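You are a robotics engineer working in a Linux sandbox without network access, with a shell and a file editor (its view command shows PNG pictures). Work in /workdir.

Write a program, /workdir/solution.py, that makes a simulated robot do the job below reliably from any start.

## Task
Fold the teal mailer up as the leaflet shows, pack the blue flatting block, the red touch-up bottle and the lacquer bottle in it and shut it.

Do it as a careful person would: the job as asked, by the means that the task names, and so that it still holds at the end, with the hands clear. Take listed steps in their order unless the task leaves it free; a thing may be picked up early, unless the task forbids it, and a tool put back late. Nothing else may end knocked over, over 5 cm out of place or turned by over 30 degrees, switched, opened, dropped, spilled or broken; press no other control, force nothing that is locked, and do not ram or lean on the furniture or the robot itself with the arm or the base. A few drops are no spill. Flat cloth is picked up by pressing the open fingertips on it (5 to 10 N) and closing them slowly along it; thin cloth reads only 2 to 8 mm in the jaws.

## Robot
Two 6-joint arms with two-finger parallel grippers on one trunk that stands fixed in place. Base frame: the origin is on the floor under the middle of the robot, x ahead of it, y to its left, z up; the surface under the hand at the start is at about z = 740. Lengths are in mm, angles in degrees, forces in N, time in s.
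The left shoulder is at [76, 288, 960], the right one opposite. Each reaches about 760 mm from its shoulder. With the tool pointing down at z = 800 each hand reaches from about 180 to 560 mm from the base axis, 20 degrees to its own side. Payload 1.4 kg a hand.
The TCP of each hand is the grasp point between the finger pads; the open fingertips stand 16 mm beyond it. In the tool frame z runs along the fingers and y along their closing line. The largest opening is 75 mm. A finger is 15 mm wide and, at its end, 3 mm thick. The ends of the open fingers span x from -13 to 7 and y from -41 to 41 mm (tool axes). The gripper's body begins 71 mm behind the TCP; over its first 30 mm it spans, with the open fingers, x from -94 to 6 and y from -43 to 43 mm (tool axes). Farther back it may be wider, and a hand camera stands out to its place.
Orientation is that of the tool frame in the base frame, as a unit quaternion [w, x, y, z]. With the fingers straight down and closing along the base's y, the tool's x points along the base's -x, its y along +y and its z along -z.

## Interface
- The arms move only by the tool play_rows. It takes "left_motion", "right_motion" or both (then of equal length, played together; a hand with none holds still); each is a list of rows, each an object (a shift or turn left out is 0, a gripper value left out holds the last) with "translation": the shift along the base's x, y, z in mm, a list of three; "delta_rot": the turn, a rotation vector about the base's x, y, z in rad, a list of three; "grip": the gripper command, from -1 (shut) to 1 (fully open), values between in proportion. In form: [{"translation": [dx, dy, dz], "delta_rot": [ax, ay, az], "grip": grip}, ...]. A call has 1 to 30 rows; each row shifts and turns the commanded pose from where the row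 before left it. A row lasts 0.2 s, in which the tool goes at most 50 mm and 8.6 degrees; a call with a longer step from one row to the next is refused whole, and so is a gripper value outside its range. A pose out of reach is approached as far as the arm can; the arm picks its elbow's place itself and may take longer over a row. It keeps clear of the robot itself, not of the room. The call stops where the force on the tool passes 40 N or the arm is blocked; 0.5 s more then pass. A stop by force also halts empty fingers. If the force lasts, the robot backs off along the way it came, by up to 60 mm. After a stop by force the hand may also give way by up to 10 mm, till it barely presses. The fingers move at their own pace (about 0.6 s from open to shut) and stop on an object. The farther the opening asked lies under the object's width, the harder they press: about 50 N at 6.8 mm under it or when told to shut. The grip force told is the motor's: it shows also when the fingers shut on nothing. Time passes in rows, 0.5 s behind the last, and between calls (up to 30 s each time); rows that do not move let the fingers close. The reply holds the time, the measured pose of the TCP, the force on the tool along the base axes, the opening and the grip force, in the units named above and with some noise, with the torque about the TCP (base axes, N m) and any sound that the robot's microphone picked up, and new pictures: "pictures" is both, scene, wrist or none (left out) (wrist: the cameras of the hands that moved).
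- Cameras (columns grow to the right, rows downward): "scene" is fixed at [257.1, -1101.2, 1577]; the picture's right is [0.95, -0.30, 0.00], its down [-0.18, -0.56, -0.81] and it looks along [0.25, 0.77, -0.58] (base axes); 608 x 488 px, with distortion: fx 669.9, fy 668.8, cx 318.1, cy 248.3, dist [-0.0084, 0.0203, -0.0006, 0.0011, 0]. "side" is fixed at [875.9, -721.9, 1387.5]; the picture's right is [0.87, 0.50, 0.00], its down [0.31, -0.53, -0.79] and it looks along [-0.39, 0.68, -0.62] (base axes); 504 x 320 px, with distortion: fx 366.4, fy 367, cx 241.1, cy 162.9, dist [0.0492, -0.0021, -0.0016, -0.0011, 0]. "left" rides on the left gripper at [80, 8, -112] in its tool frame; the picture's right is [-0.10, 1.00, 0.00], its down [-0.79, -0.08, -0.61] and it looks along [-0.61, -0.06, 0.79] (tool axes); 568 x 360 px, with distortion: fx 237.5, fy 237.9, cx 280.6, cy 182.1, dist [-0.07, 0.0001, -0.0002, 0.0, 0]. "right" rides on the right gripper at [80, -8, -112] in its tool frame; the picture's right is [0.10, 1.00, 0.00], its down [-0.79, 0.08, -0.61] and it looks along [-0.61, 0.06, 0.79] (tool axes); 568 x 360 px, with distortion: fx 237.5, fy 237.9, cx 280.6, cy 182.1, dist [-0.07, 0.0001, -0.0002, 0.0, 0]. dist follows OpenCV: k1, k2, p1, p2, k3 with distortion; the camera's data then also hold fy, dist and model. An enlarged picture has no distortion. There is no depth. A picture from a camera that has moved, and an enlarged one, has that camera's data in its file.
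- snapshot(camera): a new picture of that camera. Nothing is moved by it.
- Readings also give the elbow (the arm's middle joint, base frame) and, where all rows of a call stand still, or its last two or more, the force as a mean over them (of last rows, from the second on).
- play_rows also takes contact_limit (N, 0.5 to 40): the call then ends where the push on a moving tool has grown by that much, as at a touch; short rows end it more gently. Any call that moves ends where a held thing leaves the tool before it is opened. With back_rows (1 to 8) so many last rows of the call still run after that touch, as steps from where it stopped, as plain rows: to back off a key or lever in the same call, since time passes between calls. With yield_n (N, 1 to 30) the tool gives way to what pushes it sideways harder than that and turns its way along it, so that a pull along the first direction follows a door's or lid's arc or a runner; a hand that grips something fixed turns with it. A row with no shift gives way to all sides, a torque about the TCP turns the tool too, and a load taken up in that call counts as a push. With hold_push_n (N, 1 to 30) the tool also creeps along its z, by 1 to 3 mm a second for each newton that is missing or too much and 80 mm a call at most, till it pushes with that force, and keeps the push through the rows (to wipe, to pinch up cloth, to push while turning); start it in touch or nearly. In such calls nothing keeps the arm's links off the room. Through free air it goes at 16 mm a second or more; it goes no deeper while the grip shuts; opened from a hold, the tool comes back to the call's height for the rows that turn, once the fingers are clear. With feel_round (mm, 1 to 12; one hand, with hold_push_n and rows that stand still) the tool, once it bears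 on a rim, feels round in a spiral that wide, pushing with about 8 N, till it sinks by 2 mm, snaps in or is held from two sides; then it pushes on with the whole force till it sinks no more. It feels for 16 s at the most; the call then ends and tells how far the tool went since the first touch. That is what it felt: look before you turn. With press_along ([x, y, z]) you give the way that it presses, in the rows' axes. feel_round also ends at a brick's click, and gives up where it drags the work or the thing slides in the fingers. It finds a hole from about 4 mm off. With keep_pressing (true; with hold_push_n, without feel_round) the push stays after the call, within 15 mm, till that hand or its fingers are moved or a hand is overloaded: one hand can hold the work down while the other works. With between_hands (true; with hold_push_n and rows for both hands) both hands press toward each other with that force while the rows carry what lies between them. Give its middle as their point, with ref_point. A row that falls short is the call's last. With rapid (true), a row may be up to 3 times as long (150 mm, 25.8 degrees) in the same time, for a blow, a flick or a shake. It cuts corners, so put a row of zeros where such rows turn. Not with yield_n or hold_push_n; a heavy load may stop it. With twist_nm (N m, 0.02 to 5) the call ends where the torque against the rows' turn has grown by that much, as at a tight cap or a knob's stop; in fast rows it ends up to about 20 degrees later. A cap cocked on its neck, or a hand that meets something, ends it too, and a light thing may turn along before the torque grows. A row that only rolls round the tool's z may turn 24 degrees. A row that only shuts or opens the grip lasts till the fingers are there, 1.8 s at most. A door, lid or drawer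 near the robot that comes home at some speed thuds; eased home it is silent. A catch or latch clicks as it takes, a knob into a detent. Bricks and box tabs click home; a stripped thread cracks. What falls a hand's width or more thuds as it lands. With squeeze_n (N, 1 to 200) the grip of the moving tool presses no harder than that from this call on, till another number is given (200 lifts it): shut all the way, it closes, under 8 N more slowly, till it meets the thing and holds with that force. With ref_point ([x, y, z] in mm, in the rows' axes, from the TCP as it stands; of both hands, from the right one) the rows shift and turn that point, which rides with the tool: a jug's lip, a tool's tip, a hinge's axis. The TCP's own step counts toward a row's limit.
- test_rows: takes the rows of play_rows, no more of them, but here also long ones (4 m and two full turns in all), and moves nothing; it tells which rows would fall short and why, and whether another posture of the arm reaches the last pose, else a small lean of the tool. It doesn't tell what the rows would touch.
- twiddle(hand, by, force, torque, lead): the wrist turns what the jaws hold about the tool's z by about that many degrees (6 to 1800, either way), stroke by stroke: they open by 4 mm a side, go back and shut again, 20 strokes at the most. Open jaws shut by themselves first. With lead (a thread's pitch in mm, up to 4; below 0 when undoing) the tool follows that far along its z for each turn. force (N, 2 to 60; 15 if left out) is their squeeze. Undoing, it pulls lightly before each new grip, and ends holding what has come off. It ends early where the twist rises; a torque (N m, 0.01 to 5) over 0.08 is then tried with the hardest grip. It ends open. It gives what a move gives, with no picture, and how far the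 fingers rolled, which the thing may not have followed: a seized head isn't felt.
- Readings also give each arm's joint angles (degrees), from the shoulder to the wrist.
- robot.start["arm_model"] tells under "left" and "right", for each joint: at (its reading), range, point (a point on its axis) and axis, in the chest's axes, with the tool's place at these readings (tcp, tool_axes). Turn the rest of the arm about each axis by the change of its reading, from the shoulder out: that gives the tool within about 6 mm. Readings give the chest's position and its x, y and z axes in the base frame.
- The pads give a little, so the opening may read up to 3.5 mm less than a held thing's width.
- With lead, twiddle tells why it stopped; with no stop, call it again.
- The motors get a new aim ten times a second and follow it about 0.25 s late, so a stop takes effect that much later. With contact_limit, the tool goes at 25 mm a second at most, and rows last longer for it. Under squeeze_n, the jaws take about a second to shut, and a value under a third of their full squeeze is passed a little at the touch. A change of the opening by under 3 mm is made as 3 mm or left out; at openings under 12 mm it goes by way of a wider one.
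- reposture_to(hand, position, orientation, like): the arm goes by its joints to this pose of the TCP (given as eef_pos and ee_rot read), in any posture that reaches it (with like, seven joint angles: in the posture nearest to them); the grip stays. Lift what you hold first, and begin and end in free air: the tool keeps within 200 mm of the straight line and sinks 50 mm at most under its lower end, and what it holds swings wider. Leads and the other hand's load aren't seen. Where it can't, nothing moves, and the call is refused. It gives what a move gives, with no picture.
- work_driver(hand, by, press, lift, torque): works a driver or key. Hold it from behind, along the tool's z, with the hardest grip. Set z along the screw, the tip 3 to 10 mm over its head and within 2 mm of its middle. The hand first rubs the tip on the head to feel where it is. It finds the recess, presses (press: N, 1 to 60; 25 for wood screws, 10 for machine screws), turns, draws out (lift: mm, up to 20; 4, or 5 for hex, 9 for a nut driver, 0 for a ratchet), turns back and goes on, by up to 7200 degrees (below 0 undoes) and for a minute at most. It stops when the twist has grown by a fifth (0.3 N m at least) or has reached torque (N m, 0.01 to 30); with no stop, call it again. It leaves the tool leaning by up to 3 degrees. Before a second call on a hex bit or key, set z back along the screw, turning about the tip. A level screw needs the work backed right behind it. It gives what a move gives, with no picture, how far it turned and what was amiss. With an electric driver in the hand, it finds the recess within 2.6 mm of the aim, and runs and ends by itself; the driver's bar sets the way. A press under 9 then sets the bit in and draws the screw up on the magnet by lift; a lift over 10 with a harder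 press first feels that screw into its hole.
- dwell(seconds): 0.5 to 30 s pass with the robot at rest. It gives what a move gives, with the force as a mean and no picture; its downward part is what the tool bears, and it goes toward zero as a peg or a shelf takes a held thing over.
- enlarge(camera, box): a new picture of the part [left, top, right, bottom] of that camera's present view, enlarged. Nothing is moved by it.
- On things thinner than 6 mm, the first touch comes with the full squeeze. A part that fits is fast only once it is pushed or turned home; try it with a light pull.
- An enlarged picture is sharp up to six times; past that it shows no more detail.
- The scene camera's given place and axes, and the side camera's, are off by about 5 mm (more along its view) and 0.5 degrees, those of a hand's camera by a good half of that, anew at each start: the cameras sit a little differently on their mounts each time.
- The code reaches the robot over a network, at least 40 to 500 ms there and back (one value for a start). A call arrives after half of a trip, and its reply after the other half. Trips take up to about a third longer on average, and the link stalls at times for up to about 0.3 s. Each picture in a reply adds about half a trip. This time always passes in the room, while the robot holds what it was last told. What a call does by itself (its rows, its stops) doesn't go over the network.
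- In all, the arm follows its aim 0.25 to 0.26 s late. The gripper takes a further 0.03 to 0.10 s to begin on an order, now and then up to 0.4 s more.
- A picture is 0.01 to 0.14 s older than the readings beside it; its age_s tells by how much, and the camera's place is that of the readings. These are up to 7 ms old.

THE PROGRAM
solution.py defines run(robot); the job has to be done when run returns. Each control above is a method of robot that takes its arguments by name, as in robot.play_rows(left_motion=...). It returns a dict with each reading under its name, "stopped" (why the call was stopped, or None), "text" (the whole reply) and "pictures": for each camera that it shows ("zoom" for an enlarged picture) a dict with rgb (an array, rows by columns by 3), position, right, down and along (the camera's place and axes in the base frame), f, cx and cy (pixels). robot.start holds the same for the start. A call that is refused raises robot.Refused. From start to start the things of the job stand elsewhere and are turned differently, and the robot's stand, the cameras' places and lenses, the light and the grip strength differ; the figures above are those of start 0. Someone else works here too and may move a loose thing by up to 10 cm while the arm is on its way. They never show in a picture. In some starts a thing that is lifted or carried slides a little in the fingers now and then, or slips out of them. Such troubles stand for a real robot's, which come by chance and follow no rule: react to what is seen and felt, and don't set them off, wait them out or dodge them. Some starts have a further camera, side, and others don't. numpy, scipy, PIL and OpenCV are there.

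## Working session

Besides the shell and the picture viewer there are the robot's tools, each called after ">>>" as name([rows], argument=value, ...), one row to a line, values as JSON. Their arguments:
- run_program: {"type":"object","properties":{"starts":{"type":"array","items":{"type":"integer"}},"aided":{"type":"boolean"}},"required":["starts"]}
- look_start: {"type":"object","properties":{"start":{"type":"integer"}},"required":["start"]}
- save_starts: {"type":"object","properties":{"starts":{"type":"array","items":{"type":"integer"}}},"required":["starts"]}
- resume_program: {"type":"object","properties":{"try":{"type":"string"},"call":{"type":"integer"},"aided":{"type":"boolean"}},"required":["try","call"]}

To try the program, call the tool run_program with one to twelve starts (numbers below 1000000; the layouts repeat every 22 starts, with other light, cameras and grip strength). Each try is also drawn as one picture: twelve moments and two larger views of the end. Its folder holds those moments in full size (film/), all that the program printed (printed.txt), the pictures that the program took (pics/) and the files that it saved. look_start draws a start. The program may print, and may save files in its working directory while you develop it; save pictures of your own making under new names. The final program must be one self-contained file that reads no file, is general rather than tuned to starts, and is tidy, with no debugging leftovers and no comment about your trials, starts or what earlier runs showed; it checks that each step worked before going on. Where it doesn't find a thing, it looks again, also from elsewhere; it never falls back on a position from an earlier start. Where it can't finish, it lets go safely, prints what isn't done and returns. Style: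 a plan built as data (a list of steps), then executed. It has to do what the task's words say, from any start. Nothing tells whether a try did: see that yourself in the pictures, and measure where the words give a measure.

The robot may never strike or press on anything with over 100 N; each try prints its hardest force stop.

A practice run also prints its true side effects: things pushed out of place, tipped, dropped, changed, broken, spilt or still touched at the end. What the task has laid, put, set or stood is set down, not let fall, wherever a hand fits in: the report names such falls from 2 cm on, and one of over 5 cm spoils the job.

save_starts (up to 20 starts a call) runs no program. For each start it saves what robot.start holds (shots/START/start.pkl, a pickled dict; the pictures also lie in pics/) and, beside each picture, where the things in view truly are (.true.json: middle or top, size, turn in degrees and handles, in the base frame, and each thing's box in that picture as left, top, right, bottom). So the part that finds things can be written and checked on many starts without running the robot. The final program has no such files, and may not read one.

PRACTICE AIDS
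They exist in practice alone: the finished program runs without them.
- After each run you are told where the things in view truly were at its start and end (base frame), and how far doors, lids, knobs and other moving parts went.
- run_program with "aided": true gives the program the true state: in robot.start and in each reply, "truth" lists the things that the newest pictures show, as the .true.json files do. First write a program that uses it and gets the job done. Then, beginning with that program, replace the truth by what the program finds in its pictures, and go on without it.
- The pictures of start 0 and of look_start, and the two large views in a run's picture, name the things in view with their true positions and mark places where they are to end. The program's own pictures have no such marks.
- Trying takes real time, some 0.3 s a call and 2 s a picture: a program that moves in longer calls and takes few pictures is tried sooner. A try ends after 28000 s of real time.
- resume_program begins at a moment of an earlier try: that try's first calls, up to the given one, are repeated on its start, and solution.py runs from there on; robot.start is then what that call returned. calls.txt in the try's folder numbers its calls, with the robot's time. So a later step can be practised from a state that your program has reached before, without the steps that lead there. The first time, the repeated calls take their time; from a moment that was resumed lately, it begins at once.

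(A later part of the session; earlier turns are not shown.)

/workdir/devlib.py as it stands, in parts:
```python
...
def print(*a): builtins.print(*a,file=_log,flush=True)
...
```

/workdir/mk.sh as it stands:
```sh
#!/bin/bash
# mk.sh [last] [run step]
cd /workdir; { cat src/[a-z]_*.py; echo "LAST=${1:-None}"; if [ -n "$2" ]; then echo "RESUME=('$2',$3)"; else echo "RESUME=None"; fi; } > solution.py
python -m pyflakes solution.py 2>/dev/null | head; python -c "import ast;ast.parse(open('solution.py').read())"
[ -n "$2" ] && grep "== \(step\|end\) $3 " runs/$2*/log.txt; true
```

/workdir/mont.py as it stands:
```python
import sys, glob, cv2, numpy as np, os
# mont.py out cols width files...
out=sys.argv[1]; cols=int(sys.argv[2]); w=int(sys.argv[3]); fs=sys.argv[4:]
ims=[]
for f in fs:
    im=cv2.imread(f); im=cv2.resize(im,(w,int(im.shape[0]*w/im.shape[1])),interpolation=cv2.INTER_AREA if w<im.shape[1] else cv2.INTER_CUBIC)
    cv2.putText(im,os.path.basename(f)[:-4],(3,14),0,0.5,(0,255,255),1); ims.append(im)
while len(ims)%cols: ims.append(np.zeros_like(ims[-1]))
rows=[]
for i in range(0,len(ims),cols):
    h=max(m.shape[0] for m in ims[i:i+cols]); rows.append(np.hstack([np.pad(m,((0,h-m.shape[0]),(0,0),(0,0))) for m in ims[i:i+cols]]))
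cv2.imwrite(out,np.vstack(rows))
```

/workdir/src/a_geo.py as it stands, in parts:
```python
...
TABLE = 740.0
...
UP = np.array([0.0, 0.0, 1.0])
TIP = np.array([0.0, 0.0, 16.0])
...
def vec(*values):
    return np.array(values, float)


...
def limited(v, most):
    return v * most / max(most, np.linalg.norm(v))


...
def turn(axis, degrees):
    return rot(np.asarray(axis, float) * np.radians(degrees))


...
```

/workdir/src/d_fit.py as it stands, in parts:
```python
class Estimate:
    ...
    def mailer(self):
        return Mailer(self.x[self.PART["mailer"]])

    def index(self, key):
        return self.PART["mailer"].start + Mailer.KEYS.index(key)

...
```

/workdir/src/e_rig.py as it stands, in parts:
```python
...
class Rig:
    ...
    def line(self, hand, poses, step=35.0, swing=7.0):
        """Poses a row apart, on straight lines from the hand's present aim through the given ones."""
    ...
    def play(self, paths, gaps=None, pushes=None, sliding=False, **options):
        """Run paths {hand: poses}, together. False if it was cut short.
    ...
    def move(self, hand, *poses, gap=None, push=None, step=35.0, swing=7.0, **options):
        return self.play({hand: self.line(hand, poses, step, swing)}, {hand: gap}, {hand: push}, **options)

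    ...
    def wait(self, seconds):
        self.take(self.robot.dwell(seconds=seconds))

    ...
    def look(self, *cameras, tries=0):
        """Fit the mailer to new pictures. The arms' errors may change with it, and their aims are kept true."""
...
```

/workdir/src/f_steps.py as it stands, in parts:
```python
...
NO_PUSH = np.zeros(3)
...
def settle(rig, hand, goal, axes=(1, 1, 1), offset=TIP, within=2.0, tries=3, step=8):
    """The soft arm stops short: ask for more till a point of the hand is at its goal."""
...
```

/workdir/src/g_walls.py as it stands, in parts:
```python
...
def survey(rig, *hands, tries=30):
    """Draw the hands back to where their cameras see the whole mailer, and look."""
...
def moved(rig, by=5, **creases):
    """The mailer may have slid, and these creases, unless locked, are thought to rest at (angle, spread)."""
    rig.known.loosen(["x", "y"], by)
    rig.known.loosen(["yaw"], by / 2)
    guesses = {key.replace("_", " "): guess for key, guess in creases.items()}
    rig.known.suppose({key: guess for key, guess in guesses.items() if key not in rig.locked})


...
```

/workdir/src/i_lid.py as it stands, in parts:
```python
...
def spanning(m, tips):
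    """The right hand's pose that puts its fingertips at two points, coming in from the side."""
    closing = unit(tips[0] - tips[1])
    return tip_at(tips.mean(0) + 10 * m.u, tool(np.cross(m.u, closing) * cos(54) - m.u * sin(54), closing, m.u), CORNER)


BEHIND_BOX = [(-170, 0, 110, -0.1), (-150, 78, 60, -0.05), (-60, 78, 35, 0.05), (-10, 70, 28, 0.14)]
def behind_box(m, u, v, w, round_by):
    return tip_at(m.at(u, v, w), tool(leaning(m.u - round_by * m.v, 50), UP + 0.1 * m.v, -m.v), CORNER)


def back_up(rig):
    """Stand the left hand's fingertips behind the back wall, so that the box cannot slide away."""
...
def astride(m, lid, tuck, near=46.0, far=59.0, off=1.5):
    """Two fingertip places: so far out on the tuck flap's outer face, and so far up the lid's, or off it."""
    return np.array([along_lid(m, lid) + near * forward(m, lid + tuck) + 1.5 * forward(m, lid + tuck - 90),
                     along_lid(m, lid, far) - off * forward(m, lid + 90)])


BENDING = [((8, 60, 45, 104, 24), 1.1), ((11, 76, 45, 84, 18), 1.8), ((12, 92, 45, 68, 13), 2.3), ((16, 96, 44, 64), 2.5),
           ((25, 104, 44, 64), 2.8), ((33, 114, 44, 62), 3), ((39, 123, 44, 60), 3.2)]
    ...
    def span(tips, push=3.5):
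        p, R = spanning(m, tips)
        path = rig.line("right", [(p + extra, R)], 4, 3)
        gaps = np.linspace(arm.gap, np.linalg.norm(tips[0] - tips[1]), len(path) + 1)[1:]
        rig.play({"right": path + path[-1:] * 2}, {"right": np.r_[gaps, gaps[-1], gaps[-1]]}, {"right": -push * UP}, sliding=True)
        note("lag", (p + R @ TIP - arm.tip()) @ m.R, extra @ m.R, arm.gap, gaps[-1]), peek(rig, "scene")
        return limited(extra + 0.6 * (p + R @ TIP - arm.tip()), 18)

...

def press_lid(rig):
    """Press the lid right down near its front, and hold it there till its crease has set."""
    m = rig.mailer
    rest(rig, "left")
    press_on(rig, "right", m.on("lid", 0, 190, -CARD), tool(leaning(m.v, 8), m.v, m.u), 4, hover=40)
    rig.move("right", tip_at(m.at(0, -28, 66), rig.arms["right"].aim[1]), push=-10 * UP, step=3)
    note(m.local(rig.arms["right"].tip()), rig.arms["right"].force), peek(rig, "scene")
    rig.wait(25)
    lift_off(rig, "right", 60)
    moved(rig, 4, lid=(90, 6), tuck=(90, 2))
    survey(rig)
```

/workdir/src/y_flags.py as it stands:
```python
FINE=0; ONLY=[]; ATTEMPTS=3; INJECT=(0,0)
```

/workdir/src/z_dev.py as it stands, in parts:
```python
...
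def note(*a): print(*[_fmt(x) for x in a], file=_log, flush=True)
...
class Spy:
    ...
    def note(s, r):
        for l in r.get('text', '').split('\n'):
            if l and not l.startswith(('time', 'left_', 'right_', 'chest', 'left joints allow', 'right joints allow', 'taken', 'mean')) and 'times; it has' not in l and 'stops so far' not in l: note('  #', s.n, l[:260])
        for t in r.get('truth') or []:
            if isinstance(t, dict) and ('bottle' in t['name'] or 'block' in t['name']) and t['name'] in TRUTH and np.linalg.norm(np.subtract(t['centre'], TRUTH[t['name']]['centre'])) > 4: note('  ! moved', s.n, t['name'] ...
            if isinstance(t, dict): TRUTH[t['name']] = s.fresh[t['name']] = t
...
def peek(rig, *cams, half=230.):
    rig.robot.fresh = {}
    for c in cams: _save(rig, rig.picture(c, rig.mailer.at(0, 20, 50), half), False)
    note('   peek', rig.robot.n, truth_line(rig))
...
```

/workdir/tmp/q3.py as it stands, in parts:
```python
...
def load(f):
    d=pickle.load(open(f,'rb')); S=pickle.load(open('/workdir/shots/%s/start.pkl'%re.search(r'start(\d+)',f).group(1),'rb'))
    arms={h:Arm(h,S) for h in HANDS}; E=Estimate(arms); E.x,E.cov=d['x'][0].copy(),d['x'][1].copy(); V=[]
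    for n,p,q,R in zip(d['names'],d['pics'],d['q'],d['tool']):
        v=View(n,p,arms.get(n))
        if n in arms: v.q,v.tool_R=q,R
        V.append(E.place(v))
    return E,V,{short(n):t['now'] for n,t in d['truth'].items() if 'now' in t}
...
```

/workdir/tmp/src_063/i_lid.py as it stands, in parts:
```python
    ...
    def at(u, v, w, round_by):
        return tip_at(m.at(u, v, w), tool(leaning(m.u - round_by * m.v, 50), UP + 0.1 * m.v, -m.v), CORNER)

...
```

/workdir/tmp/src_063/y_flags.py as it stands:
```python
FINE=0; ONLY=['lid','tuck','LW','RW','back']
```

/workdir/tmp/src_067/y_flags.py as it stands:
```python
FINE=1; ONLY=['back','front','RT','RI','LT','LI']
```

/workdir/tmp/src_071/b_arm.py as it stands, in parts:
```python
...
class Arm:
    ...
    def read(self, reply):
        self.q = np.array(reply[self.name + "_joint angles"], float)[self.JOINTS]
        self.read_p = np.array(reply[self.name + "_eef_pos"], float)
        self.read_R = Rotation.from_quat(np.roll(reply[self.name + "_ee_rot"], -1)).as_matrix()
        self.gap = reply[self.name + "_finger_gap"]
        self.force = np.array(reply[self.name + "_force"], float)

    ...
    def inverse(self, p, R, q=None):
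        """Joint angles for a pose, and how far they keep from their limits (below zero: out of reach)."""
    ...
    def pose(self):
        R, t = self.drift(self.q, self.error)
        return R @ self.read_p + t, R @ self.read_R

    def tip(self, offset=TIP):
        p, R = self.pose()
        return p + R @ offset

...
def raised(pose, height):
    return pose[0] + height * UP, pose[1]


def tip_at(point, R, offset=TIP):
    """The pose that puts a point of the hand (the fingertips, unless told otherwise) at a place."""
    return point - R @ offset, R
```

```bash
cd /workdir; cat src/j_things.py; ./lid 082 60
```

```text
# ---------------------------------------------------------------- the things to pack
LOOKOUTS = [(470, 300), (520, 110), (400, 450), (640, 300), (330, 170), (480, -60)]
WAITING_PLACES = {"left": [(x, y) for x in range(330, 571, 40) for y in (440, 490, 540)],
                  "right": [(590, -335), (600, -350), (585, -320)]}
SLOTS = {"blue": (31, 2, 29), "red": (-36, 22, 39), "cream": (-26, -14, 21)}
STAND = (vec(0, 0, 0), np.eye(3), vec(165, 1000, 855))
SEEN, CLEARLY_SEEN = 0.42, 0.6


def look_out(rig, hand, x, y):
    """A picture of the bench round a point on the hand's own side, from high up."""
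    arm, point = rig.arms[hand], vec(x, y * OUTWARD[hand], TABLE)
    poses = [watching(arm, point, distance, tilt, 0) for tilt in (0, 12) for distance in (400, 450, 350)]
    rig.move(hand, next((pose for pose in poses if arm.inverse(*pose)[1] > 8), rest_pose(hand)), gap=75)
    return rig.picture(hand)


def spot(thing, view, near=None, better_than=SEEN):
    """Note where a picture shows a thing, if it does so well enough. Gives the likeness."""
    likeness, p, R = thing.match(view, near)
    note("  spot", thing.colour, view.name, likeness, p, R is not None and bearing(R[:, 0]), R is not None and R[2, 2] > 0.9, truth_of(thing.name))
    if likeness > better_than:
        thing.p, thing.R = p, R
    return likeness


def find_things(rig, *things):
    """Look for them from one place after another, till each has been seen clearly."""
    best = dict.fromkeys(things or rig.things, SEEN)
    for hand in {thing.hand: None for thing in best}:
        for x, y in LOOKOUTS:
            unclear = [thing for thing in best if thing.hand == hand and best[thing] < CLEARLY_SEEN]
            if unclear:
                view = look_out(rig, hand, x, y)
                best.update({thing: max(best[thing], spot(thing, view, better_than=best[thing])) for thing in unclear})
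        rest(rig, hand)
    for thing, likeness in best.items():
        if likeness == SEEN:
            raise Trouble(f"the {thing.name} is nowhere to be seen")


def look_again(rig, thing):
    """Find a thing near its last known place, below the hand. False if it had to be searched for."""
    view = rig.picture(thing.hand)
    keep(rig, view)
    if spot(thing, view, thing.p) > SEEN:
        thing.missed_at = []
        return True
    thing.missed_at.append(thing.p)
    find_things(rig, thing)
    return False


def holding(thing, foot, way, pitch):
    """The pose that holds a thing which stands at a point, the fingers pointing down and that way."""
    R = tool(leaning(heading(way), pitch), heading(way + 90), -heading(way))
    return tip_at(foot + 3 * heading(way) + (13 if thing.height() > 25 else 9) * UP, R)


def room(rig, thing, poses, gap, carried=False):
    """How far the hand, and the thing if it is carried, keep from the other things, the mailer and the robot's stand."""
    balls = [(80, 0, -112, 24), (-44, 0, -150, 42)] + [(0, 0, 8, thing.size.max() / 2)] * carried
    balls += [(x, side * (gap / 2 + 1 + 20 * s), 16 - 87 * s, 3) for s in np.linspace(0, 1, 12) for side in (-1, 1)
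              for x in np.linspace(3, -6 - 51 * s - 34 * s * s, 4)]
    balls = np.array(balls)
    middles = np.array([p + balls[:, :3] @ R.T for p, R in poses])
    solids = [STAND] + [(other.p, other.R, other.size / 2) for other in rig.things if other is not thing]
    for name, (R, p) in rig.mailer.frames().items():
        low, high = PANELS[name][3].min(0), PANELS[name][3].max(0)
        if abs(R[2, 2]) < 0.8:
            solids.append((p + R @ vec(*(low + high), CARD) / 2, R, vec(*(high - low), CARD) / 2))
    beyond = np.array([np.abs((middles - p) @ R) - half for p, R, half in solids])
    return (np.linalg.norm(beyond.clip(0), axis=3) + beyond.max(3).clip(None, 0) - balls[:, 3]).min()


def best_hold(rig, thing, pitches, widest=65):
    """(merit, way, pitch, opening); a merit below zero means out of reach or no room."""
    arm = rig.arms[thing.hand]
    out = bearing(thing.p - arm.base)
    if thing.round and thing.R[2, 2] > 0.9:
        ways = [*(out + np.arange(-60, 61, 20)), *(rig.mailer["yaw"] + vec(0, 90, 180))]
    else:
        ways = [bearing(sign * axis) for axis in thing.R.T[2 * thing.round:] if abs(axis[2]) < 0.5 for sign in (-1, 1)]
    choices = [(-99, out, pitches[0], 75)]
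    for way in ways:
        width = thing.width(way)
        for pitch in pitches if width < widest else ():
            poses = [raised(holding(thing, thing.foot(), way, pitch), height) for height in (0, 25, 50, 70)]
            reach = min(arm.inverse(*poses[0])[1], arm.inverse(*poses[-1])[1]) - 5
            for gap, bonus in ((min(75, width + 26), 4), (width + 12, 0)):
                merit = min(reach, room(rig, thing, poses, gap), 10 + bonus - 5 * (width > 50))
                choices.append((merit - (merit > 5) * (abs(wrap(way - out)) + abs(pitch - 24)) / 40, way, pitch, gap))
    return max(choices)


def take(rig, thing, pitches, widest=65):
    """Hover over a thing till it is seen to stay where it is, then grip it. Gives the way and pitch of the hand."""
    hand, arm = thing.hand, rig.arms[thing.hand]
    for _ in range(8):
        merit, way, pitch, gap = best_hold(rig, thing, pitches, widest)
        if merit < -4:
            raise Trouble(f"the {hand} hand cannot get at the {thing.name}")
        before = thing.p
        rig.move(hand, raised(holding(thing, thing.foot(), way, pitch), 75), gap=gap, squeeze_n=200)
        rig.recover(hand)
        if not look_again(rig, thing):
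            continue
        merit, new_way, pitch, gap = best_hold(rig, thing, [pitch], widest)
        if np.linalg.norm(thing.p - before) > 12 or merit < -4:
            continue
        pose, width = holding(thing, thing.foot(), new_way, pitch), thing.width(new_way)
        rig.move(hand, raised(pose, 72), gap=gap)
        settle(rig, hand, pose[0], (1, 1, 0), np.zeros(3), within=3)
        if rig.move(hand, raised(pose, 8), step=12):
            settle(rig, hand, pose[0], offset=np.zeros(3))
            rig.grip(hand, 0, squeeze_n=25)
            note("  gap", arm.gap, arm.tip(), new_way, pitch, merit)
            if width - 6 < arm.gap < width + 4:
                return new_way, pitch
        release(rig, thing, gap)
    raise Trouble(f"the {hand} hand kept missing the {thing.name}")


def release(rig, thing, gap, by=80 * UP):
    rig.grip(thing.hand, gap, squeeze_n=200)
    rig.shift(thing.hand, by, step=14)


def carry(rig, thing, route, goal):
    """Take a held thing along a route and set it down. False if it slipped out or had to be put back."""
    hand, arm = thing.hand, rig.arms[thing.hand]
    start, width = arm.pose(), arm.gap

    def held():
        return arm.gap > width - 7 and "left the tool" not in (rig.stopped or "")

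    if rig.move(hand, *route, step=25) and held():
        settle(rig, hand, route[-1][0], (1, 1, 0), np.zeros(3))
        if held() and rig.move(hand, raised(goal, 8), step=10):
            settle(rig, hand, raised(goal, 4)[0], offset=np.zeros(3))
            rig.shift(hand, -6 * UP, step=3)
    if held() and np.linalg.norm(arm.pose()[0] - goal[0]) < 15:
        thing.p, thing.R = goal[0] + goal[1] @ start[1].T @ (thing.p - start[0]), goal[1] @ start[1].T @ thing.R
        return True
    note("  SLIP", arm.gap, arm.tip(), rig.stopped)
    if held():
        rig.shift(hand, (start[0][2] + 95 - arm.pose()[0][2]) * UP, step=15)
        rig.recover(hand)
        rig.move(hand, raised(start, 95), start, step=12)
    else:
        thing.p = vec(*arm.tip()[:2], thing.p[2])
    release(rig, thing, min(75, width + 12), max(0, TABLE + 120 - arm.tip()[2]) * UP)
    rig.recover(hand)
    look_again(rig, thing)
    return False


def over_the_bench(rig, thing, goal):
    """A route to above a pose: just clear of the bench, or higher if something stands in between."""
    start = rig.arms[thing.hand].aim
    for height in (12, 57, 90):
        route = [raised(start, height), (vec(*goal[0][:2], start[0][2] + height), goal[1])]
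        if room(rig, thing, rig.line(thing.hand, route, 15)[height // 15:], thing.size[1], True) > 6:
            break
    return route


def park(rig, thing):
    """Stand a thing aside, turned so that it is easy to pick up again."""
    hand, arm = thing.hand, rig.arms[thing.hand]
    places = np.array([vec(x, y, TABLE) for x, y in WAITING_PLACES[hand] if x > rig.edge + 70])
    others = np.array([other.p for other in rig.things if other is not thing])
    clear = np.minimum(off_the_blank(*rig.mailer.local(places).T[:2]) - 55, np.linalg.norm(places[:, None] - others, axis=2).min(1) - 105)
    foot = places[(np.linalg.norm(places - thing.p, axis=1) + np.abs(places[:, 1]) - 20 * clear.clip(None, 0)).argmin()]
    if clear.max() < -25:
        return
    rest(rig, OTHER[hand])
    way, pitch = take(rig, thing, (8, 24, 36, 48, 56))
    width, out = thing.width(way), bearing(foot - arm.base)
    ways = [out - 65, out + 65, out - 45, out + 45] * int(width > 50) + [out]
    goals = [holding(thing, foot, way, pitch) for way in ways]
    goal = next((goal for goal in goals if arm.inverse(*raised(goal, 70))[1] > 8), goals[-1])
    if carry(rig, thing, over_the_bench(rig, thing, goal), goal):
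        release(rig, thing, min(75, width + 22))
        note("  parked", thing.p)
        look_again(rig, thing)


def ready_to_pack(rig, thing):
    return best_hold(rig, thing, [SLOTS[thing.colour][2]], 50)[0] > 2


def clear_bench(rig):
    """Move the things to where neither the blank nor the hands will pass."""
    for thing in sorted(rig.things, key=lambda thing: -thing.p[1]):
        for _ in range(3):
            x, y = thing.p[0], thing.p[1] * OUTWARD[thing.hand]
            aside = y > 420 if thing.round else y > 385 or (x > 570 and y > 305)
            if not (aside and ready_to_pack(rig, thing)):
                park(rig, thing)
    rest(rig)


def pack(rig, colour):
    thing, (u, v, pitch) = next(thing for thing in rig.things if thing.colour == colour), SLOTS[colour]
    hand = thing.hand
    rest(rig, OTHER[hand])
    for _ in range(5):
        if not ready_to_pack(rig, thing):
            park(rig, thing)
            continue
        width = thing.width(take(rig, thing, [pitch], 50)[0])
        m = rig.mailer

        def at(u, v, w):
            return holding(thing, m.at(u, v, w), bearing(m.v), pitch)

        beside = -185 * OUTWARD[hand]
        route = over_the_bench(rig, thing, at(beside, -25, 0)) + [at(beside, -25, 86), at(u, v - 22, 86), at(u, v, 72)]
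        if carry(rig, thing, route, at(u, v, CARD)):
            release(rig, thing, width + 7, 85 * UP - 10 * m.v)
            peek(rig, hand), note(truth_of(thing.name), truth_of("teal mailer"))
            rig.move(hand, at(beside, -40, 110))
            moved(rig, 4)
            survey(rig, hand)
            return
        rest(rig, hand)
        moved(rig, 8)
        survey(rig, hand)
    raise Trouble(f"the {thing.name} kept slipping")
== step 18 shut the lid call 616
-- tuck_in [] 616
[-9.9 50.9 29.2]
look 622 [0.73 0.67] [421.9 -21.9 -88.5] lid=-2 tuck=50 | true [427, -16] y-88
lag [ 1.2 -1.1 -3.6] [-1.4 -1.4 0. ] 62.1 60.7peek 626 [427, -16] y-88 tuck=50
lag [-0.1 -2.1 3.3] [-1.4 -1.4 0. ] 62.1 63.9peek 628 [427, -16] y-88 lid=9 tuck=59
lag [ 0.3 1.7 -1.9] [-1.5 -2.6 2. ] 64.9 65.5peek 630 [427, -16] y-88 lid=11 tuck=73
lag [ 1.5 3.7 -0.6] [-1.4 -1.6 0.9] 64.9 63.8peek 632 [427, -16] y-88 lid=12 tuck=90
lag [ 1.2 0.3 -1.4] [-0.5 0.6 0.5] 53.2 53.1peek 634 [427, -16] y-88 lid=13 tuck=97
lag [ 1.7 -0.6 2.2] [ 0.3 0.8 -0.4] 49.3 49.4peek 636 [425, -16] y-88 lid=20 tuck=113
lag [ 1.4 -1.9 -0.5] [1.3 0.4 0.9] 45.7 45.3peek 638 [424, -16] y-88 lid=24 tuck=125
lag [ 1. -3.9 -2.1] [ 2.1 -0.7 0.7] 41.1 41.0peek 640 [423, -16] y-88 lid=26 tuck=136
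look 642 [0.44 0.56] [417. -22.2 -88.5] lid=29 tuck=107 | true [423, -16] y-88 lid=26 tuck=136
legs [37.6 52]
lag [-1.5 -0.7 -1.6] [ 1.8 -3.5 -1.5]peek 644 [422, -18] y-88 lid=36 tuck=137
lag [-1.1 -0.2 -0.9] [ 1.2 -3.6 -2. ]peek 646 [422, -18] y-88 lid=49 tuck=138
look 648 [0.58 0.56] [415.9 -23.5 -88.5] lid=52 tuck=106 | true [422, -18] y-88 lid=49 tuck=138
legs [37.9 52.6]
lag [-0.2 -0.1 -1.1] [ 1.1 -3.7 -2.7]peek 650 [422, -18] y-88 lid=55 tuck=138
lag [ 2.1 -3.1 -14.1] [ 2.3 -5.5 -11.2]peek 652 [426, -15] y-87 lid=54 tuck=141
lag [ 3. -10.3 -1.4] [ 2.3 -5.5 -11.2] 49.6 51.4peek 654 [427, -15] y-87 lid=62 tuck=117
lag [-1.2 -0.5 12. ] [ 2.3 -5.5 -11.2] 62.2 62.1peek 656 [423, -17] y-88 lid=87 tuck=93
lag [ 1.2 -2. 7.8] [ 2.3 -5.5 -11.2] 62.1 61.0peek 658 [423, -17] y-88 lid=92 tuck=88
look 665 [0.76 0.69 0.84] [417.8 -22.8 -88. ] lid=92 tuck=84 | true [423, -17] y-88 lid=91 tuck=88
-- press_lid [] 665
[ -1.7 -27.2 65.5] [ 0.6 1.5 12.9]
peek 672 [423, -17] y-88 lid=92 tuck=88
look 679 [0.73 0.71 0.89] [417.7 -23. -87.9] lid=92 tuck=90 | true [423, -17] y-88 lid=91 tuck=89
== end 19 call 680
```

```bash
cd /workdir; grep -n "#" runs/082_start14/log.txt | head -20; sed -n '/^648/,/^657/p' runs/082_start14/trace.txt; python mont.py m.jpg 3 520 runs/082_start14/v640_scene.jpg runs/082_start14/v650_scene.jpg runs/082_start14/v652_scene.jpg
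```

```text
648 _dev_look l tip[-9 60 28] aim[-9 60 31] g0 F[0 0 0] | r tip[ -1 -13 90] aim[ 0 -17 88] g41 F[ 0 -1 6]
649 tuck_in l tip[-11 61 28] aim[-10 61 31] g0 F[0 0 1] | r tip[ -2 -14 84] aim[ -1 -18 81] g41 F[0 1 4]
650 tuck_in l tip[-11 61 28] aim[-10 61 31] g0 F[0 0 1] | r tip[ -2 -14 84] aim[ -1 -18 81] g41 F[0 1 4]
651 tuck_in l tip[-11 61 28] aim[-10 61 31] g0 F[0 0 0] | r tip[ -5 -13 91] aim[ -1 -20 73] g41 F[ 2 -3 11]
652 tuck_in l tip[-11 61 28] aim[-10 61 31] g0 F[0 0 0] | r tip[ -5 -13 91] aim[ -1 -20 73] g41 F[ 2 -3 11]
653 tuck_in l tip[-11 61 28] aim[-10 61 31] g0 F[ 0 0 -1] | r tip[ -4 -20 82] aim[ 1 -36 69] g50 F[-1 0 4]
654 span l tip[-11 61 28] aim[-10 61 31] g0 F[ 0 0 -1] | r tip[ -4 -20 82] aim[ 1 -36 69] g50 F[-1 0 4]
655 tuck_in l tip[-11 61 29] aim[-10 61 31] g0 F[-1 1 -1] | r tip[ 0 -38 75] aim[ 1 -44 76] g62 F[ 0 -1 3]
656 span l tip[-11 61 29] aim[-10 61 31] g0 F[-1 1 -1] | r tip[ 0 -38 75] aim[ 1 -44 76] g62 F[ 0 -1 3]
657 tuck_in l tip[-11 61 29] aim[-10 61 31] g0 F[-1 1 0] | r tip[ -2 -37 74] aim[ 1 -45 70] g62 F[0 0 6]
```

View /workdir/m.jpg

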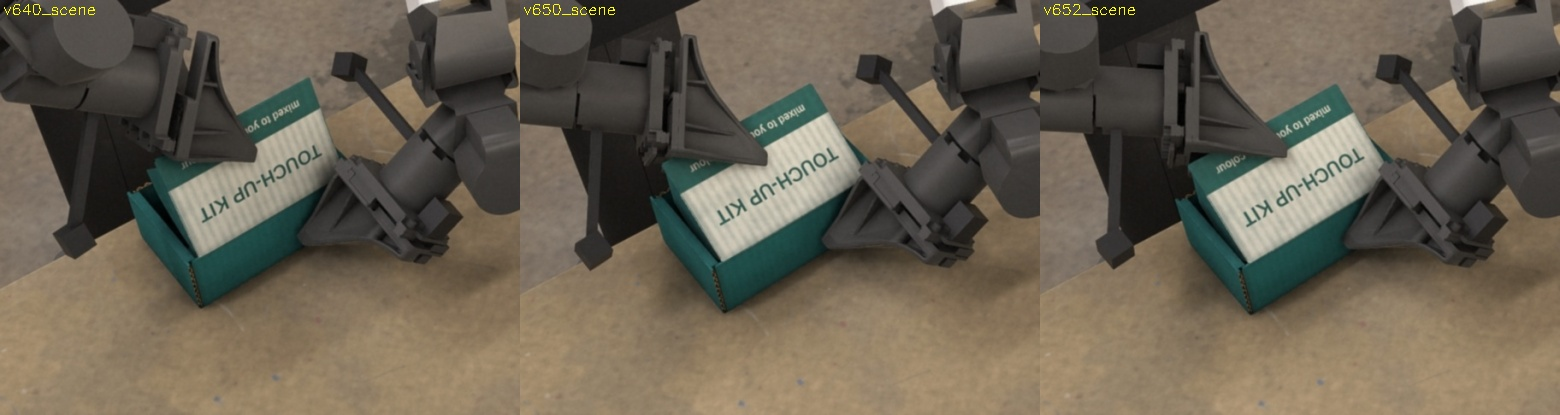

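```bash
cd /workdir; cat tmp/q7.py | head -40; cat > tmp/q9.py <<'E'
import pickle,glob,numpy as np
np.set_printoptions(precision=1,suppress=True)
for f in sorted(glob.glob('runs/082_start14/k*.pkl')):
    d=pickle.load(open(f,'rb')); print(f,d['names'],d['q'])
s=pickle.load(open(sorted(glob.glob('shots/*/start.pkl'))[0],'rb'))
print(s['arm_model']['right']['range'])
E
python tmp/q9.py; sed -n 645,655p runs/082_start14/calls.txt | cut -c1-200
```

```text
exec(open('/workdir/tmp/q5.py').read().split('st.update(front=48')[0])
st.update(front=90,back=90,tuck=45,lid=2,**{f'{h}_{n}':90 for h in HANDS for n in ('outer','top','inner','front_ear','back_ear','wing')})
go(survey); go(tuck_in); st.update(lid=48,tuck=60); go(survey); go(tuck_in,lid=82,tuck=95); go(survey); go(press_lid)
runs/082_start14/k622.pkl ('right', 'scene') [array([ 34.2,  -1.4, 112.1,  41.7,  87.4, -13.8]), None]
runs/082_start14/k642.pkl ('right', 'scene') [array([ 27.2,  19.3, 127.8, -16.9,  46.6, -58.2]), None]
runs/082_start14/k648.pkl ('right', 'scene') [array([ 32.1,  25.8, 147.5, -60.4,  56.5, -65.6]), None]
runs/082_start14/k665.pkl ('left', 'right', 'scene') [array([ 37.9,   4.1, 107. ,  45.6,  91.7, -11.2]), array([ 33.8,  -1.7, 113.1,  41.2,  86.7, -13.7]), None]
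runs/082_start14/k679.pkl ('left', 'right', 'scene') [array([ 37.6,   3.9, 106.7,  46.3,  91.8, -11.2]), array([ 34. ,  -1.2, 112.2,  41.6,  87.3, -13.8]), None]
[[-148.0, 173.0], [-88.0, 118.0], [0.0, 0.0], [2.0, 175.0], [-88.0, 88.0], [2.0, 178.0], [-118.0, 118.0]]
645 1128.2 s play_rows
646 1128.4 s enlarge
647 1128.7 s snapshot
648 1129.0 s enlarge
649 1132.4 s play_rows
650 1132.5 s enlarge
651 1133.9 s play_rows
652 1134.1 s enlarge
653 1137.3 s play_rows
654 1137.5 s enlarge
655 1141.1 s play_rows
```

```bash
cd /workdir; cp -r src tmp/src_082; cat > tmp/e1.py <<'E'
exec(open('/workdir/ed.py').read())
s=open('src/i_lid.py').read()
a=s.index('BENDING = ['); b=s.index('def press_lid')
new='''def span(rig, tips, push, extra):
    """Take the right hand's fingertips to two points. The soft arm lags: gives what to ask for beyond the next ones."""
    arm, (p, R) = rig.arms["right"], spanning(rig.mailer, tips)
    path = rig.line("right", [(p + extra, R)], 4, 3)
    gaps = np.linspace(arm.gap, np.linalg.norm(tips[0] - tips[1]), len(path) + 1)[1:]
    rig.play({"right": path + path[-1:] * 2}, {"right": np.r_[gaps, gaps[-1], gaps[-1]]}, {"right": -push * UP}, sliding=True)
    note("lag", (p + R @ TIP - arm.tip()) @ rig.mailer.R, extra @ rig.mailer.R, arm.gap, gaps[-1]), peek(rig, "scene")
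    return limited(extra + 0.6 * (p + R @ TIP - arm.tip()), 18)


def swing_lid(rig, by, extra):
    """Carry the gripped lid round its hinge. The hand turns with it for as long as its wrist can."""
    m, arm = rig.mailer, rig.arms["right"]
    hinge, middle, R, R_next = m.at(0, 49, 66.5), arm.tip(), arm.pose()[1], arm.pose()[1]
    for angle in np.linspace(0, by, 3)[1:]:
        roll = turn(m.u, angle)
        goal = hinge + roll @ (middle - hinge)
        if arm.inverse(*tip_at(goal, roll @ R), arm.q)[1] > 10:
            R_next = roll @ R
        rig.move("right", tip_at(goal + extra, R_next), step=4, swing=3, sliding=True)
        extra = limited(extra + 0.6 * (goal - arm.tip()), 18)
        note("lag", (goal - arm.tip()) @ m.R, extra @ m.R, arm.q), peek(rig, "scene")
    return extra


# lid and tuck angles, the fingertips' places as for astride, and the downward push
BENDING = [(8, 60, (45, 104, 24), 1.1), (11, 76, (45, 84, 18), 1.8), (12, 92, (45, 68, 13), 2.3), (16, 96, (44, 64), 2.5),
           (25, 104, (44, 64), 2.8), (33, 114, (44, 62), 3), (39, 123, (44, 60), 3.2)]
# the near fingertip's v and w, and the lid's angle under the far one
LETTING_IN = [(-48, 72, 69), (-70, 84, 78), (-70, 82, 86)]


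def tuck_in(rig):
    """One finger bends the tuck flap down. Then both squeeze it right in, astride its crease, and bring the lid down."""
    if rig.mailer["lid"] > 70:
        return
    back_up(rig)
    rig.known.x[60:62] += (rig.mailer.v * INJECT[0])[:2]; rig.known.x[62] += INJECT[1]
    m, arm = rig.mailer, rig.arms["right"]
    lid, tuck = max(0, m["lid"]), m["tuck"]
    first = astride(m, lid, tuck, 44, 122, 28)
    p, R = spanning(m, first)
    rig.move("right", (p + 60 * UP + 90 * m.u - 50 * m.v, R), (p + 45 * UP + 20 * m.u, R), (p + 22 * UP, R), gap=62)
    settle(rig, "right", p + 16 * UP, offset=np.zeros(3))
    extra = (arm.aim[0] - arm.pose()[0]) * vec(1, 1, 0)
    span(rig, first, 0, extra)
    for least, bent, places, push in BENDING:
        if bent > tuck:
            extra = span(rig, astride(m, max(least, min(lid + 6, 46)), bent, *places), push, extra)
    rig.known.x[62] = TABLE
    for guess in (35, 53):
        moved(rig, 5, lid=(guess, 10), tuck=(128, 5))
        rig.look("right", "scene", tries=30)
        if rig.mailer["lid"] < 50:
            extra = swing_lid(rig, min(32, 55 - rig.mailer["lid"]), extra)
    m = rig.mailer
    for v, w, lid in LETTING_IN:
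        extra = span(rig, np.array([m.at(-8, v, w), astride(m, lid, 0)[1]]), 4.5, extra)
    rig.wait(12)
    rig.move("right", raised(arm.pose(), 10), raised(arm.pose(), 70), step=15, push=NO_PUSH)
    rig.move("left", *[behind_box(m, *place) for place in BEHIND_BOX[::-1]], step=15)
    moved(rig, 8, lid=(80, 8), tuck=(95, 6), left_wing=(90, 2), right_wing=(90, 2))
    survey(rig)


'''
open('src/i_lid.py','w').write(s[:a]+new+s[b:])
E
python tmp/e1.py; echo "FINE=0; ONLY=[]; ATTEMPTS=3; INJECT=(6,5)" > src/y_flags.py; ./mk.sh None 071 18
```

```text
runs/071_start12/log.txt:== step 18 shut the lid call 672
runs/071_start14/log.txt:== step 18 shut the lid call 616
runs/071_start17/log.txt:== step 18 shut the lid call 704
runs/071_start7/log.txt:== step 18 shut the lid call 610
runs/071_start9/log.txt:== step 18 shut the lid call 589
```

>>> resume_program(try="071_start14", call=616, aided=true)

```text
start 14: the program ran to its end; ended at 1218 s after 66 calls; force stops 0; side effects: none; picture: runs/083_start14/film.png
truly, at the start (base frame, mm): teal mailer middle [458.0, 70.0, 741.0], turned -79.0 degrees; blue flatting block middle [618.0, -130.0, 750.0], turned 114.0 degrees; teal mailer inside top [462.0, 71.0, 743.0], turned -79.0 degrees; red touch-up bottle middle [536.0, 385.0, 760.0], turned 116.0 degrees; lacquer bottle middle [636.0, 336.0, 760.0], turned 73.0 degrees; teal mailer right front ear middle [399.0, -47.0, 741.0], turned to -0.0 degrees (shut 90.0, open 0.0); teal mailer left front ear middle [360.0, 158.0, 741.0], turned to -0.0 degrees (shut 90.0, open 0.0); teal mailer left inner wall middle [422.0, 256.0, 741.0], turned to -0.0 degrees (shut 90.0, open 0.0); teal mailer front wall middle [378.0, 55.0, 741.0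], turned to 0.0 degrees (shut 90.0, open 0.0); teal mailer left wall top middle [429.0, 222.0, 741.0], turned to -0.0 degrees (shut 90.0, open 0.0); teal mailer right outer wall middle [480.0, -46.0, 741.0], turned to -0.0 degrees (shut 90.0, open 0.0); teal mailer right wall top middle [487.0, -81.0, 741.0], turned to -0.0 degrees (shut 90.0, open 0.0); teal mailer right inner wall middle [493.0, -115.0, 741.0], turned to -0.0 degrees (shut 90.0, open 0.0); teal mailer left outer wall middle [435.0, 187.0, 741.0], turned to -0.0 degrees (shut 90.0, open 0.0); teal mailer right back ear middle [556.0, -17.0, 741.0], turned to 0.0 degrees (shut 90.0, open 0.0); teal mailer left back ear middle [517.0, 187.0, 741.0], turned to 0.0 degrees (shut 90.0, open 0.0)
truly, at the end (base frame, mm): teal mailer middle [426.0, -19.0, 741.0], turned -86.0 degrees; blue flatting block middle [428.0, -49.0, 753.0], turned 5.0 degrees; red touch-up bottle middle [445.0, 19.0, 763.0], turned 90.0 degrees; lacquer bottle middle [412.0, 8.0, 763.0], turned 70.0 degrees; teal mailer right wall top middle [432.0, -102.0, 806.0], turned to 93.4 degrees (shut 90.0, open 0.0); teal mailer right outer wall middle [432.0, -105.0, 774.0], turned to 89.6 degrees (shut 90.0, open 0.0); teal mailer right inner wall middle [432.0, -98.0, 774.0], turned to 86.0 degrees (shut 90.0, open 0.0); teal mailer right lid wing middle [433.0, -92.0, 781.0], turned to 95.1 degrees (shut 90.0, open 0.0); teal mailer left wall top middle [421.0, 63.0, 807.0], turned to 90.4 degrees (shut 90.0, open 0.0); teal mailer left outer wall middle [421.0, 66.0, 774.0], turned to 89.6 degrees (shut 90.0, open 0.0); teal mailer front wall middle [377.0, -23.0, 774.0], turned to 89.2 degrees (shut 90.0, open 0.0); teal mailer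 left inner wall middle [421.0, 59.0, 775.0], turned to 89.0 degrees (shut 90.0, open 0.0); teal mailer tuck flap middle [380.0, -23.0, 774.0], turned to 88.4 degrees (shut 90.0, open 0.0); teal mailer left lid wing middle [423.0, 55.0, 781.0], turned to 89.1 degrees (shut 90.0, open 0.0); teal mailer lid middle [427.0, -19.0, 804.0], turned to 91.2 degrees (shut 90.0, open 0.0); teal mailer back wall middle [475.0, -16.0, 774.0], turned to 91.2 degrees (shut 90.0, open 0.0)
truly, parts that move: teal mailer right front ear turns from 90 (shut) to 0 (open) degrees: -0 at the start, -0 to -0 on the way, -0 at the end; teal mailer left front ear turns from 90 (shut) to 0 (open) degrees: -0 at the start, -0 to -0 on the way, -0 at the end; teal mailer left inner wall turns from 90 (shut) to 0 (open) degrees: -0 at the start, -0 to 89 on the way, 89 at the end; teal mailer front wall turns from 90 (shut) to 0 (open) degrees: 0 at the start, 0 to 90 on the way, 89.2 at the end; teal mailer left wall top turns from 90 (shut) to 0 (open) degrees: -0 at the start, -0 to 90.6 on the way, 90.4 at the end; teal mailer right outer wall turns from 90 (shut) to 0 (open) degrees: -0 at the start, -0 to 89.6 on the way, 89.6 at the end; teal mailer right wall top turns from 90 (shut) to 0 (open) degrees: -0 at the start, -0 to 93.7 on the way, 93.4 at the end; teal mailer right inner wall turns from 90 (shut) to 0 (open) degrees: -0 at the start, -0 to 86 on the way, 86 at the end
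```

```bash
cd /workdir; ./lid 083 60 | cut -c1-170; echo "FINE=0; ONLY=[]; ATTEMPTS=3; INJECT=(-6,-5)" > src/y_flags.py; ./mk.sh None 071 18 >/dev/null
```

```text
== step 18 shut the lid call 616
-- tuck_in [] 616
[-9. 51.4 30.4]
look 622 [0.72 0.68] [422.5 -21.9 -88.4] lid=-2 tuck=50 | true [428, -16] y-88
lag [0.4 0.4 0.5] [-0.5 -1.7 0. ] 62.1 60.8peek 628 [427, -16] y-88 tuck=49
lag [-1.4 -2.6 4.2] [-0.5 -1.7 0. ] 62.1 63.9peek 630 [427, -16] y-88 lid=7 tuck=56
lag [-0.1 -1.1 -2.9] [-1.4 -3.3 2.5] 64.9 65.5peek 632 [427, -16] y-88 lid=10 tuck=65
lag [ 0.5 3.4 -2. ] [-1.4 -4. 0.8] 65.1 63.8peek 634 [427, -16] y-88 lid=13 tuck=81
lag [ 1.9 2.3 -2.2] [-1.1 -1.9 -0.4] 53.2 53.1peek 636 [427, -16] y-88 lid=15 tuck=89
lag [ 1.5 10.1 5.9] [ 0.1 -0.5 -1.7] 50.3 49.4peek 638 [427, -16] y-88 lid=31 tuck=99
lag [ 0.3 10.6 8.5] [1. 5.6 1.8] 44.5 45.3peek 640 [428, -16] y-88 lid=38 tuck=112
lag [-0.7 2.1 5.3] [ 1.1 11.9 6.9] 40 41.0peek 642 [428, -16] y-88 lid=36 tuck=130
look 644 [0.29 0.56] [422.1 -22.2 -87.9] lid=37 tuck=128 | true [428, -16] y-88 lid=35 tuck=130
lag [ 0.5 -7.6 -3.7] [1.1 8.6 7.9] [ 26.7 20.9 128.2 -18.7 45.7 -60.9]peek 646 [428, -16] y-88 lid=35 tuck=136
lag [ 0.1 -7.1 -5.2] [1.2 4.3 4.8] [ 28.8 21.3 137.7 -36.4 50.4 -63.4]peek 648 [428, -16] y-88 lid=44 tuck=137
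look 650 [0.34 0.55] [421.9 -22.5 -87.8] lid=45 tuck=128 | true [428, -16] y-88 lid=44 tuck=137
lag [-0.4 -1.2 -1.3] [0.9 3.6 4. ] [ 29.2 22.5 140.2 -42.2 51.3 -65.2]peek 652 [428, -17] y-87 lid=47 tuck=137
lag [ 0.2 -0.8 -0.5] [1. 3.1 3.7] [ 30. 25.5 143.7 -52.6 52.7 -66.7]peek 654 [429, -17] y-86 lid=54 tuck=136
lag [ 0.3 -10.4 -2.8] [1. 3.1 3.7] 44.7 45.7peek 656 [428, -17] y-86 lid=60 tuck=123
lag [ -1.6 -10.5 -0.9] [ 1.2 -3.1 2. ] 62.7 61.7peek 658 [427, -19] y-86 lid=70 tuck=105
lag [-2.3 2.9 2.8] [ 0.3 -9.4 1.5] 62.7 61.1peek 660 [427, -19] y-86 lid=88 tuck=92
look 667 [0.72 0.69 0.83] [420.9 -25.4 -86.5] lid=112 tuck=95 | true [426, -19] y-86 lid=88 tuck=91
-- press_lid [] 667
[ -1.2 -20.6 65.8] [0.5 2.1 9.2]
peek 674 [427, -19] y-86 lid=92 tuck=88
look 681 [0.74 0.70 0.84] [421.2 -25.8 -86.4] lid=92 tuck=90 | true [426, -19] y-86 lid=91 tuck=88
== end 19 call 682
```

>>> resume_program(try="071_start14", call=616, aided=true)

```text
start 14: the program ran to its end; ended at 1211 s after 60 calls; force stops 0; side effects: none; picture: runs/084_start14/film.png
truly, at the start (base frame, mm): teal mailer middle [458.0, 70.0, 741.0], turned -79.0 degrees; blue flatting block middle [618.0, -130.0, 750.0], turned 114.0 degrees; teal mailer inside top [462.0, 71.0, 743.0], turned -79.0 degrees; red touch-up bottle middle [536.0, 385.0, 760.0], turned 116.0 degrees; lacquer bottle middle [636.0, 336.0, 760.0], turned 73.0 degrees; teal mailer right front ear middle [399.0, -47.0, 741.0], turned to -0.0 degrees (shut 90.0, open 0.0); teal mailer left front ear middle [360.0, 158.0, 741.0], turned to -0.0 degrees (shut 90.0, open 0.0); teal mailer left inner wall middle [422.0, 256.0, 741.0], turned to -0.0 degrees (shut 90.0, open 0.0); teal mailer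 front wall middle [378.0, 55.0, 741.0], turned to 0.0 degrees (shut 90.0, open 0.0); teal mailer left wall top middle [429.0, 222.0, 741.0], turned to -0.0 degrees (shut 90.0, open 0.0); teal mailer right outer wall middle [480.0, -46.0, 741.0], turned to -0.0 degrees (shut 90.0, open 0.0); teal mailer right wall top middle [487.0, -81.0, 741.0], turned to -0.0 degrees (shut 90.0, open 0.0); teal mailer right inner wall middle [493.0, -115.0, 741.0], turned to -0.0 degrees (shut 90.0, open 0.0); teal mailer left outer wall middle [435.0, 187.0, 741.0], turned to -0.0 degrees (shut 90.0, open 0.0); teal mailer right back ear middle [556.0, -17.0, 741.0], turned to 0.0 degrees (shut 90.0, open 0.0); teal mailer left back ear middle [517.0, 187.0, 741.0], turned to 0.0 degrees (shut 90.0, open 0.0)
truly, at the end (base frame, mm): teal mailer middle [412.0, -21.0, 741.0], turned -88.0 degrees; blue flatting block middle [413.0, -51.0, 753.0], turned 3.0 degrees; red touch-up bottle middle [432.0, 18.0, 763.0], turned 89.0 degrees; lacquer bottle middle [398.0, 8.0, 763.0], turned 69.0 degrees; teal mailer right wall top middle [415.0, -103.0, 806.0], turned to 93.5 degrees (shut 90.0, open 0.0); teal mailer right outer wall middle [415.0, -107.0, 774.0], turned to 89.6 degrees (shut 90.0, open 0.0); teal mailer right inner wall middle [415.0, -100.0, 774.0], turned to 85.8 degrees (shut 90.0, open 0.0); teal mailer right lid wing middle [416.0, -93.0, 781.0], turned to 95.1 degrees (shut 90.0, open 0.0); teal mailer right back ear middle [442.0, -102.0, 772.0], turned to 89.4 degrees (shut 90.0, open 0.0); teal mailer left wall top middle [408.0, 62.0, 806.0], turned to 90.5 degrees (shut 90.0, open 0.0); teal mailer left outer wall middle [408.0, 65.0, 774.0], turned to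 89.6 degrees (shut 90.0, open 0.0); teal mailer left inner wall middle [408.0, 58.0, 775.0], turned to 88.9 degrees (shut 90.0, open 0.0); teal mailer left lid wing middle [410.0, 54.0, 781.0], turned to 89.1 degrees (shut 90.0, open 0.0); teal mailer lid middle [412.0, -21.0, 805.0], turned to 91.2 degrees (shut 90.0, open 0.0); teal mailer front wall middle [362.0, -23.0, 774.0], turned to 89.2 degrees (shut 90.0, open 0.0); teal mailer tuck flap middle [365.0, -23.0, 774.0], turned to 88.4 degrees (shut 90.0, open 0.0)
truly, parts that move: teal mailer right front ear turns from 90 (shut) to 0 (open) degrees: -0 at the start, -0 to -0 on the way, -0 at the end; teal mailer left front ear turns from 90 (shut) to 0 (open) degrees: -0 at the start, -0 to -0 on the way, -0 at the end; teal mailer left inner wall turns from 90 (shut) to 0 (open) degrees: -0 at the start, -0 to 88.9 on the way, 88.9 at the end; teal mailer front wall turns from 90 (shut) to 0 (open) degrees: 0 at the start, 0 to 90 on the way, 89.2 at the end; teal mailer left wall top turns from 90 (shut) to 0 (open) degrees: -0 at the start, -0 to 90.6 on the way, 90.5 at the end; teal mailer right outer wall turns from 90 (shut) to 0 (open) degrees: -0 at the start, -0 to 89.6 on the way, 89.6 at the end; teal mailer right wall top turns from 90 (shut) to 0 (open) degrees: -0 at the start, -0 to 93.7 on the way, 93.5 at the end; teal mailer right inner wall turns from 90 (shut) to 0 (open) degrees: -0 at the start, -0 to 85.8 on the way, 85.8 at the end
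```

```bash
cd /workdir; ./lid 084 60 | cut -c1-170; echo "FINE=0; ONLY=[]; ATTEMPTS=3; INJECT=(6,-5)" > src/y_flags.py; ./mk.sh None 071 18 >/dev/null
```

```text
== step 18 shut the lid call 616
-- tuck_in [] 616
[-8.9 51.1 28.8]
look 622 [0.72 0.67] [422.2 -21.9 -88.4] lid=-2 tuck=50 | true [427, -16] y-88
lag [ 1.3 -1.6 -4.2] [-1.3 -1.9 0. ] 62.1 60.8peek 626 [427, -16] y-88 lid=2 tuck=53
lag [ 1. -2.9 1.2] [-1.3 -1.9 0. ] 62.1 63.9peek 628 [427, -16] y-88 lid=10 tuck=65
lag [-0.4 3.1 -1.4] [-0.7 -3.6 0.7] 64.9 65.5peek 630 [427, -16] y-88 lid=11 tuck=80
lag [-0.1 4. 0.9] [-1. -1.8 -0.1] 64.9 63.8peek 632 [427, -16] y-88 lid=12 tuck=95
lag [ 0.1 -4.4 -2. ] [-1. 0.6 0.4] 51.3 53.1peek 634 [424, -16] y-88 lid=11 tuck=107
lag [ 1.4 -2. -0. ] [-1. -2.1 -0.8] 47.8 49.4peek 636 [422, -16] y-88 lid=22 tuck=116
lag [0.5 0.1 1.9] [-0.1 -3.3 -0.8] 45.2 45.3peek 638 [415, -17] y-89 lid=27 tuck=130
lag [ 0.4 1. -0.6] [ 0.2 -3.2 0.3] 40.6 41.0peek 640 [414, -17] y-89 lid=32 tuck=136
look 642 [0.30 0.56] [408.4 -22.9 -89. ] lid=34 tuck=128 | true [414, -17] y-89 lid=32 tuck=136
lag [ 0.2 1. -1.3] [ 0.5 -2. -0.8] [ 30.4 18.9 139.9 -36. 52. -60.2]peek 644 [414, -17] y-88 lid=43 tuck=136
lag [ 0.9 0. -1.1] [ 1.1 -2. -1.4] [ 32.5 24.3 147.2 -56.1 56.4 -63.8]peek 646 [416, -17] y-88 lid=54 tuck=136
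look 648 [0.32 0.59] [409.5 -22.9 -87.6] lid=56 tuck=128 | true [416, -17] y-88 lid=54 tuck=136
lag [-0.5 -5.8 1. ] [ 1. -2. -1.4] 44.5 45.7peek 650 [414, -18] y-88 lid=66 tuck=120
lag [-3.8 -0.1 4.9] [ 0.8 -5.5 -0.8] 61.4 61.7peek 652 [412, -20] y-88 lid=82 tuck=97
lag [-0.7 -0.1 1.6] [-1.5 -5.6 2.1] 61.2 61.1peek 654 [412, -20] y-88 lid=86 tuck=93
look 661 [0.66 0.60 0.89] [406.4 -26.5 -88.1] lid=82 tuck=95 | true [412, -20] y-88 lid=81 tuck=98
-- press_lid [] 661
[ 1.1 -27.7 65.6] [ 0.3 1. 12.2]
peek 668 [412, -21] y-88 lid=92 tuck=88
look 675 [0.73 0.73 0.88] [406.5 -26.9 -88. ] lid=92 tuck=90 | true [412, -21] y-88 lid=91 tuck=88
== end 19 call 676
```

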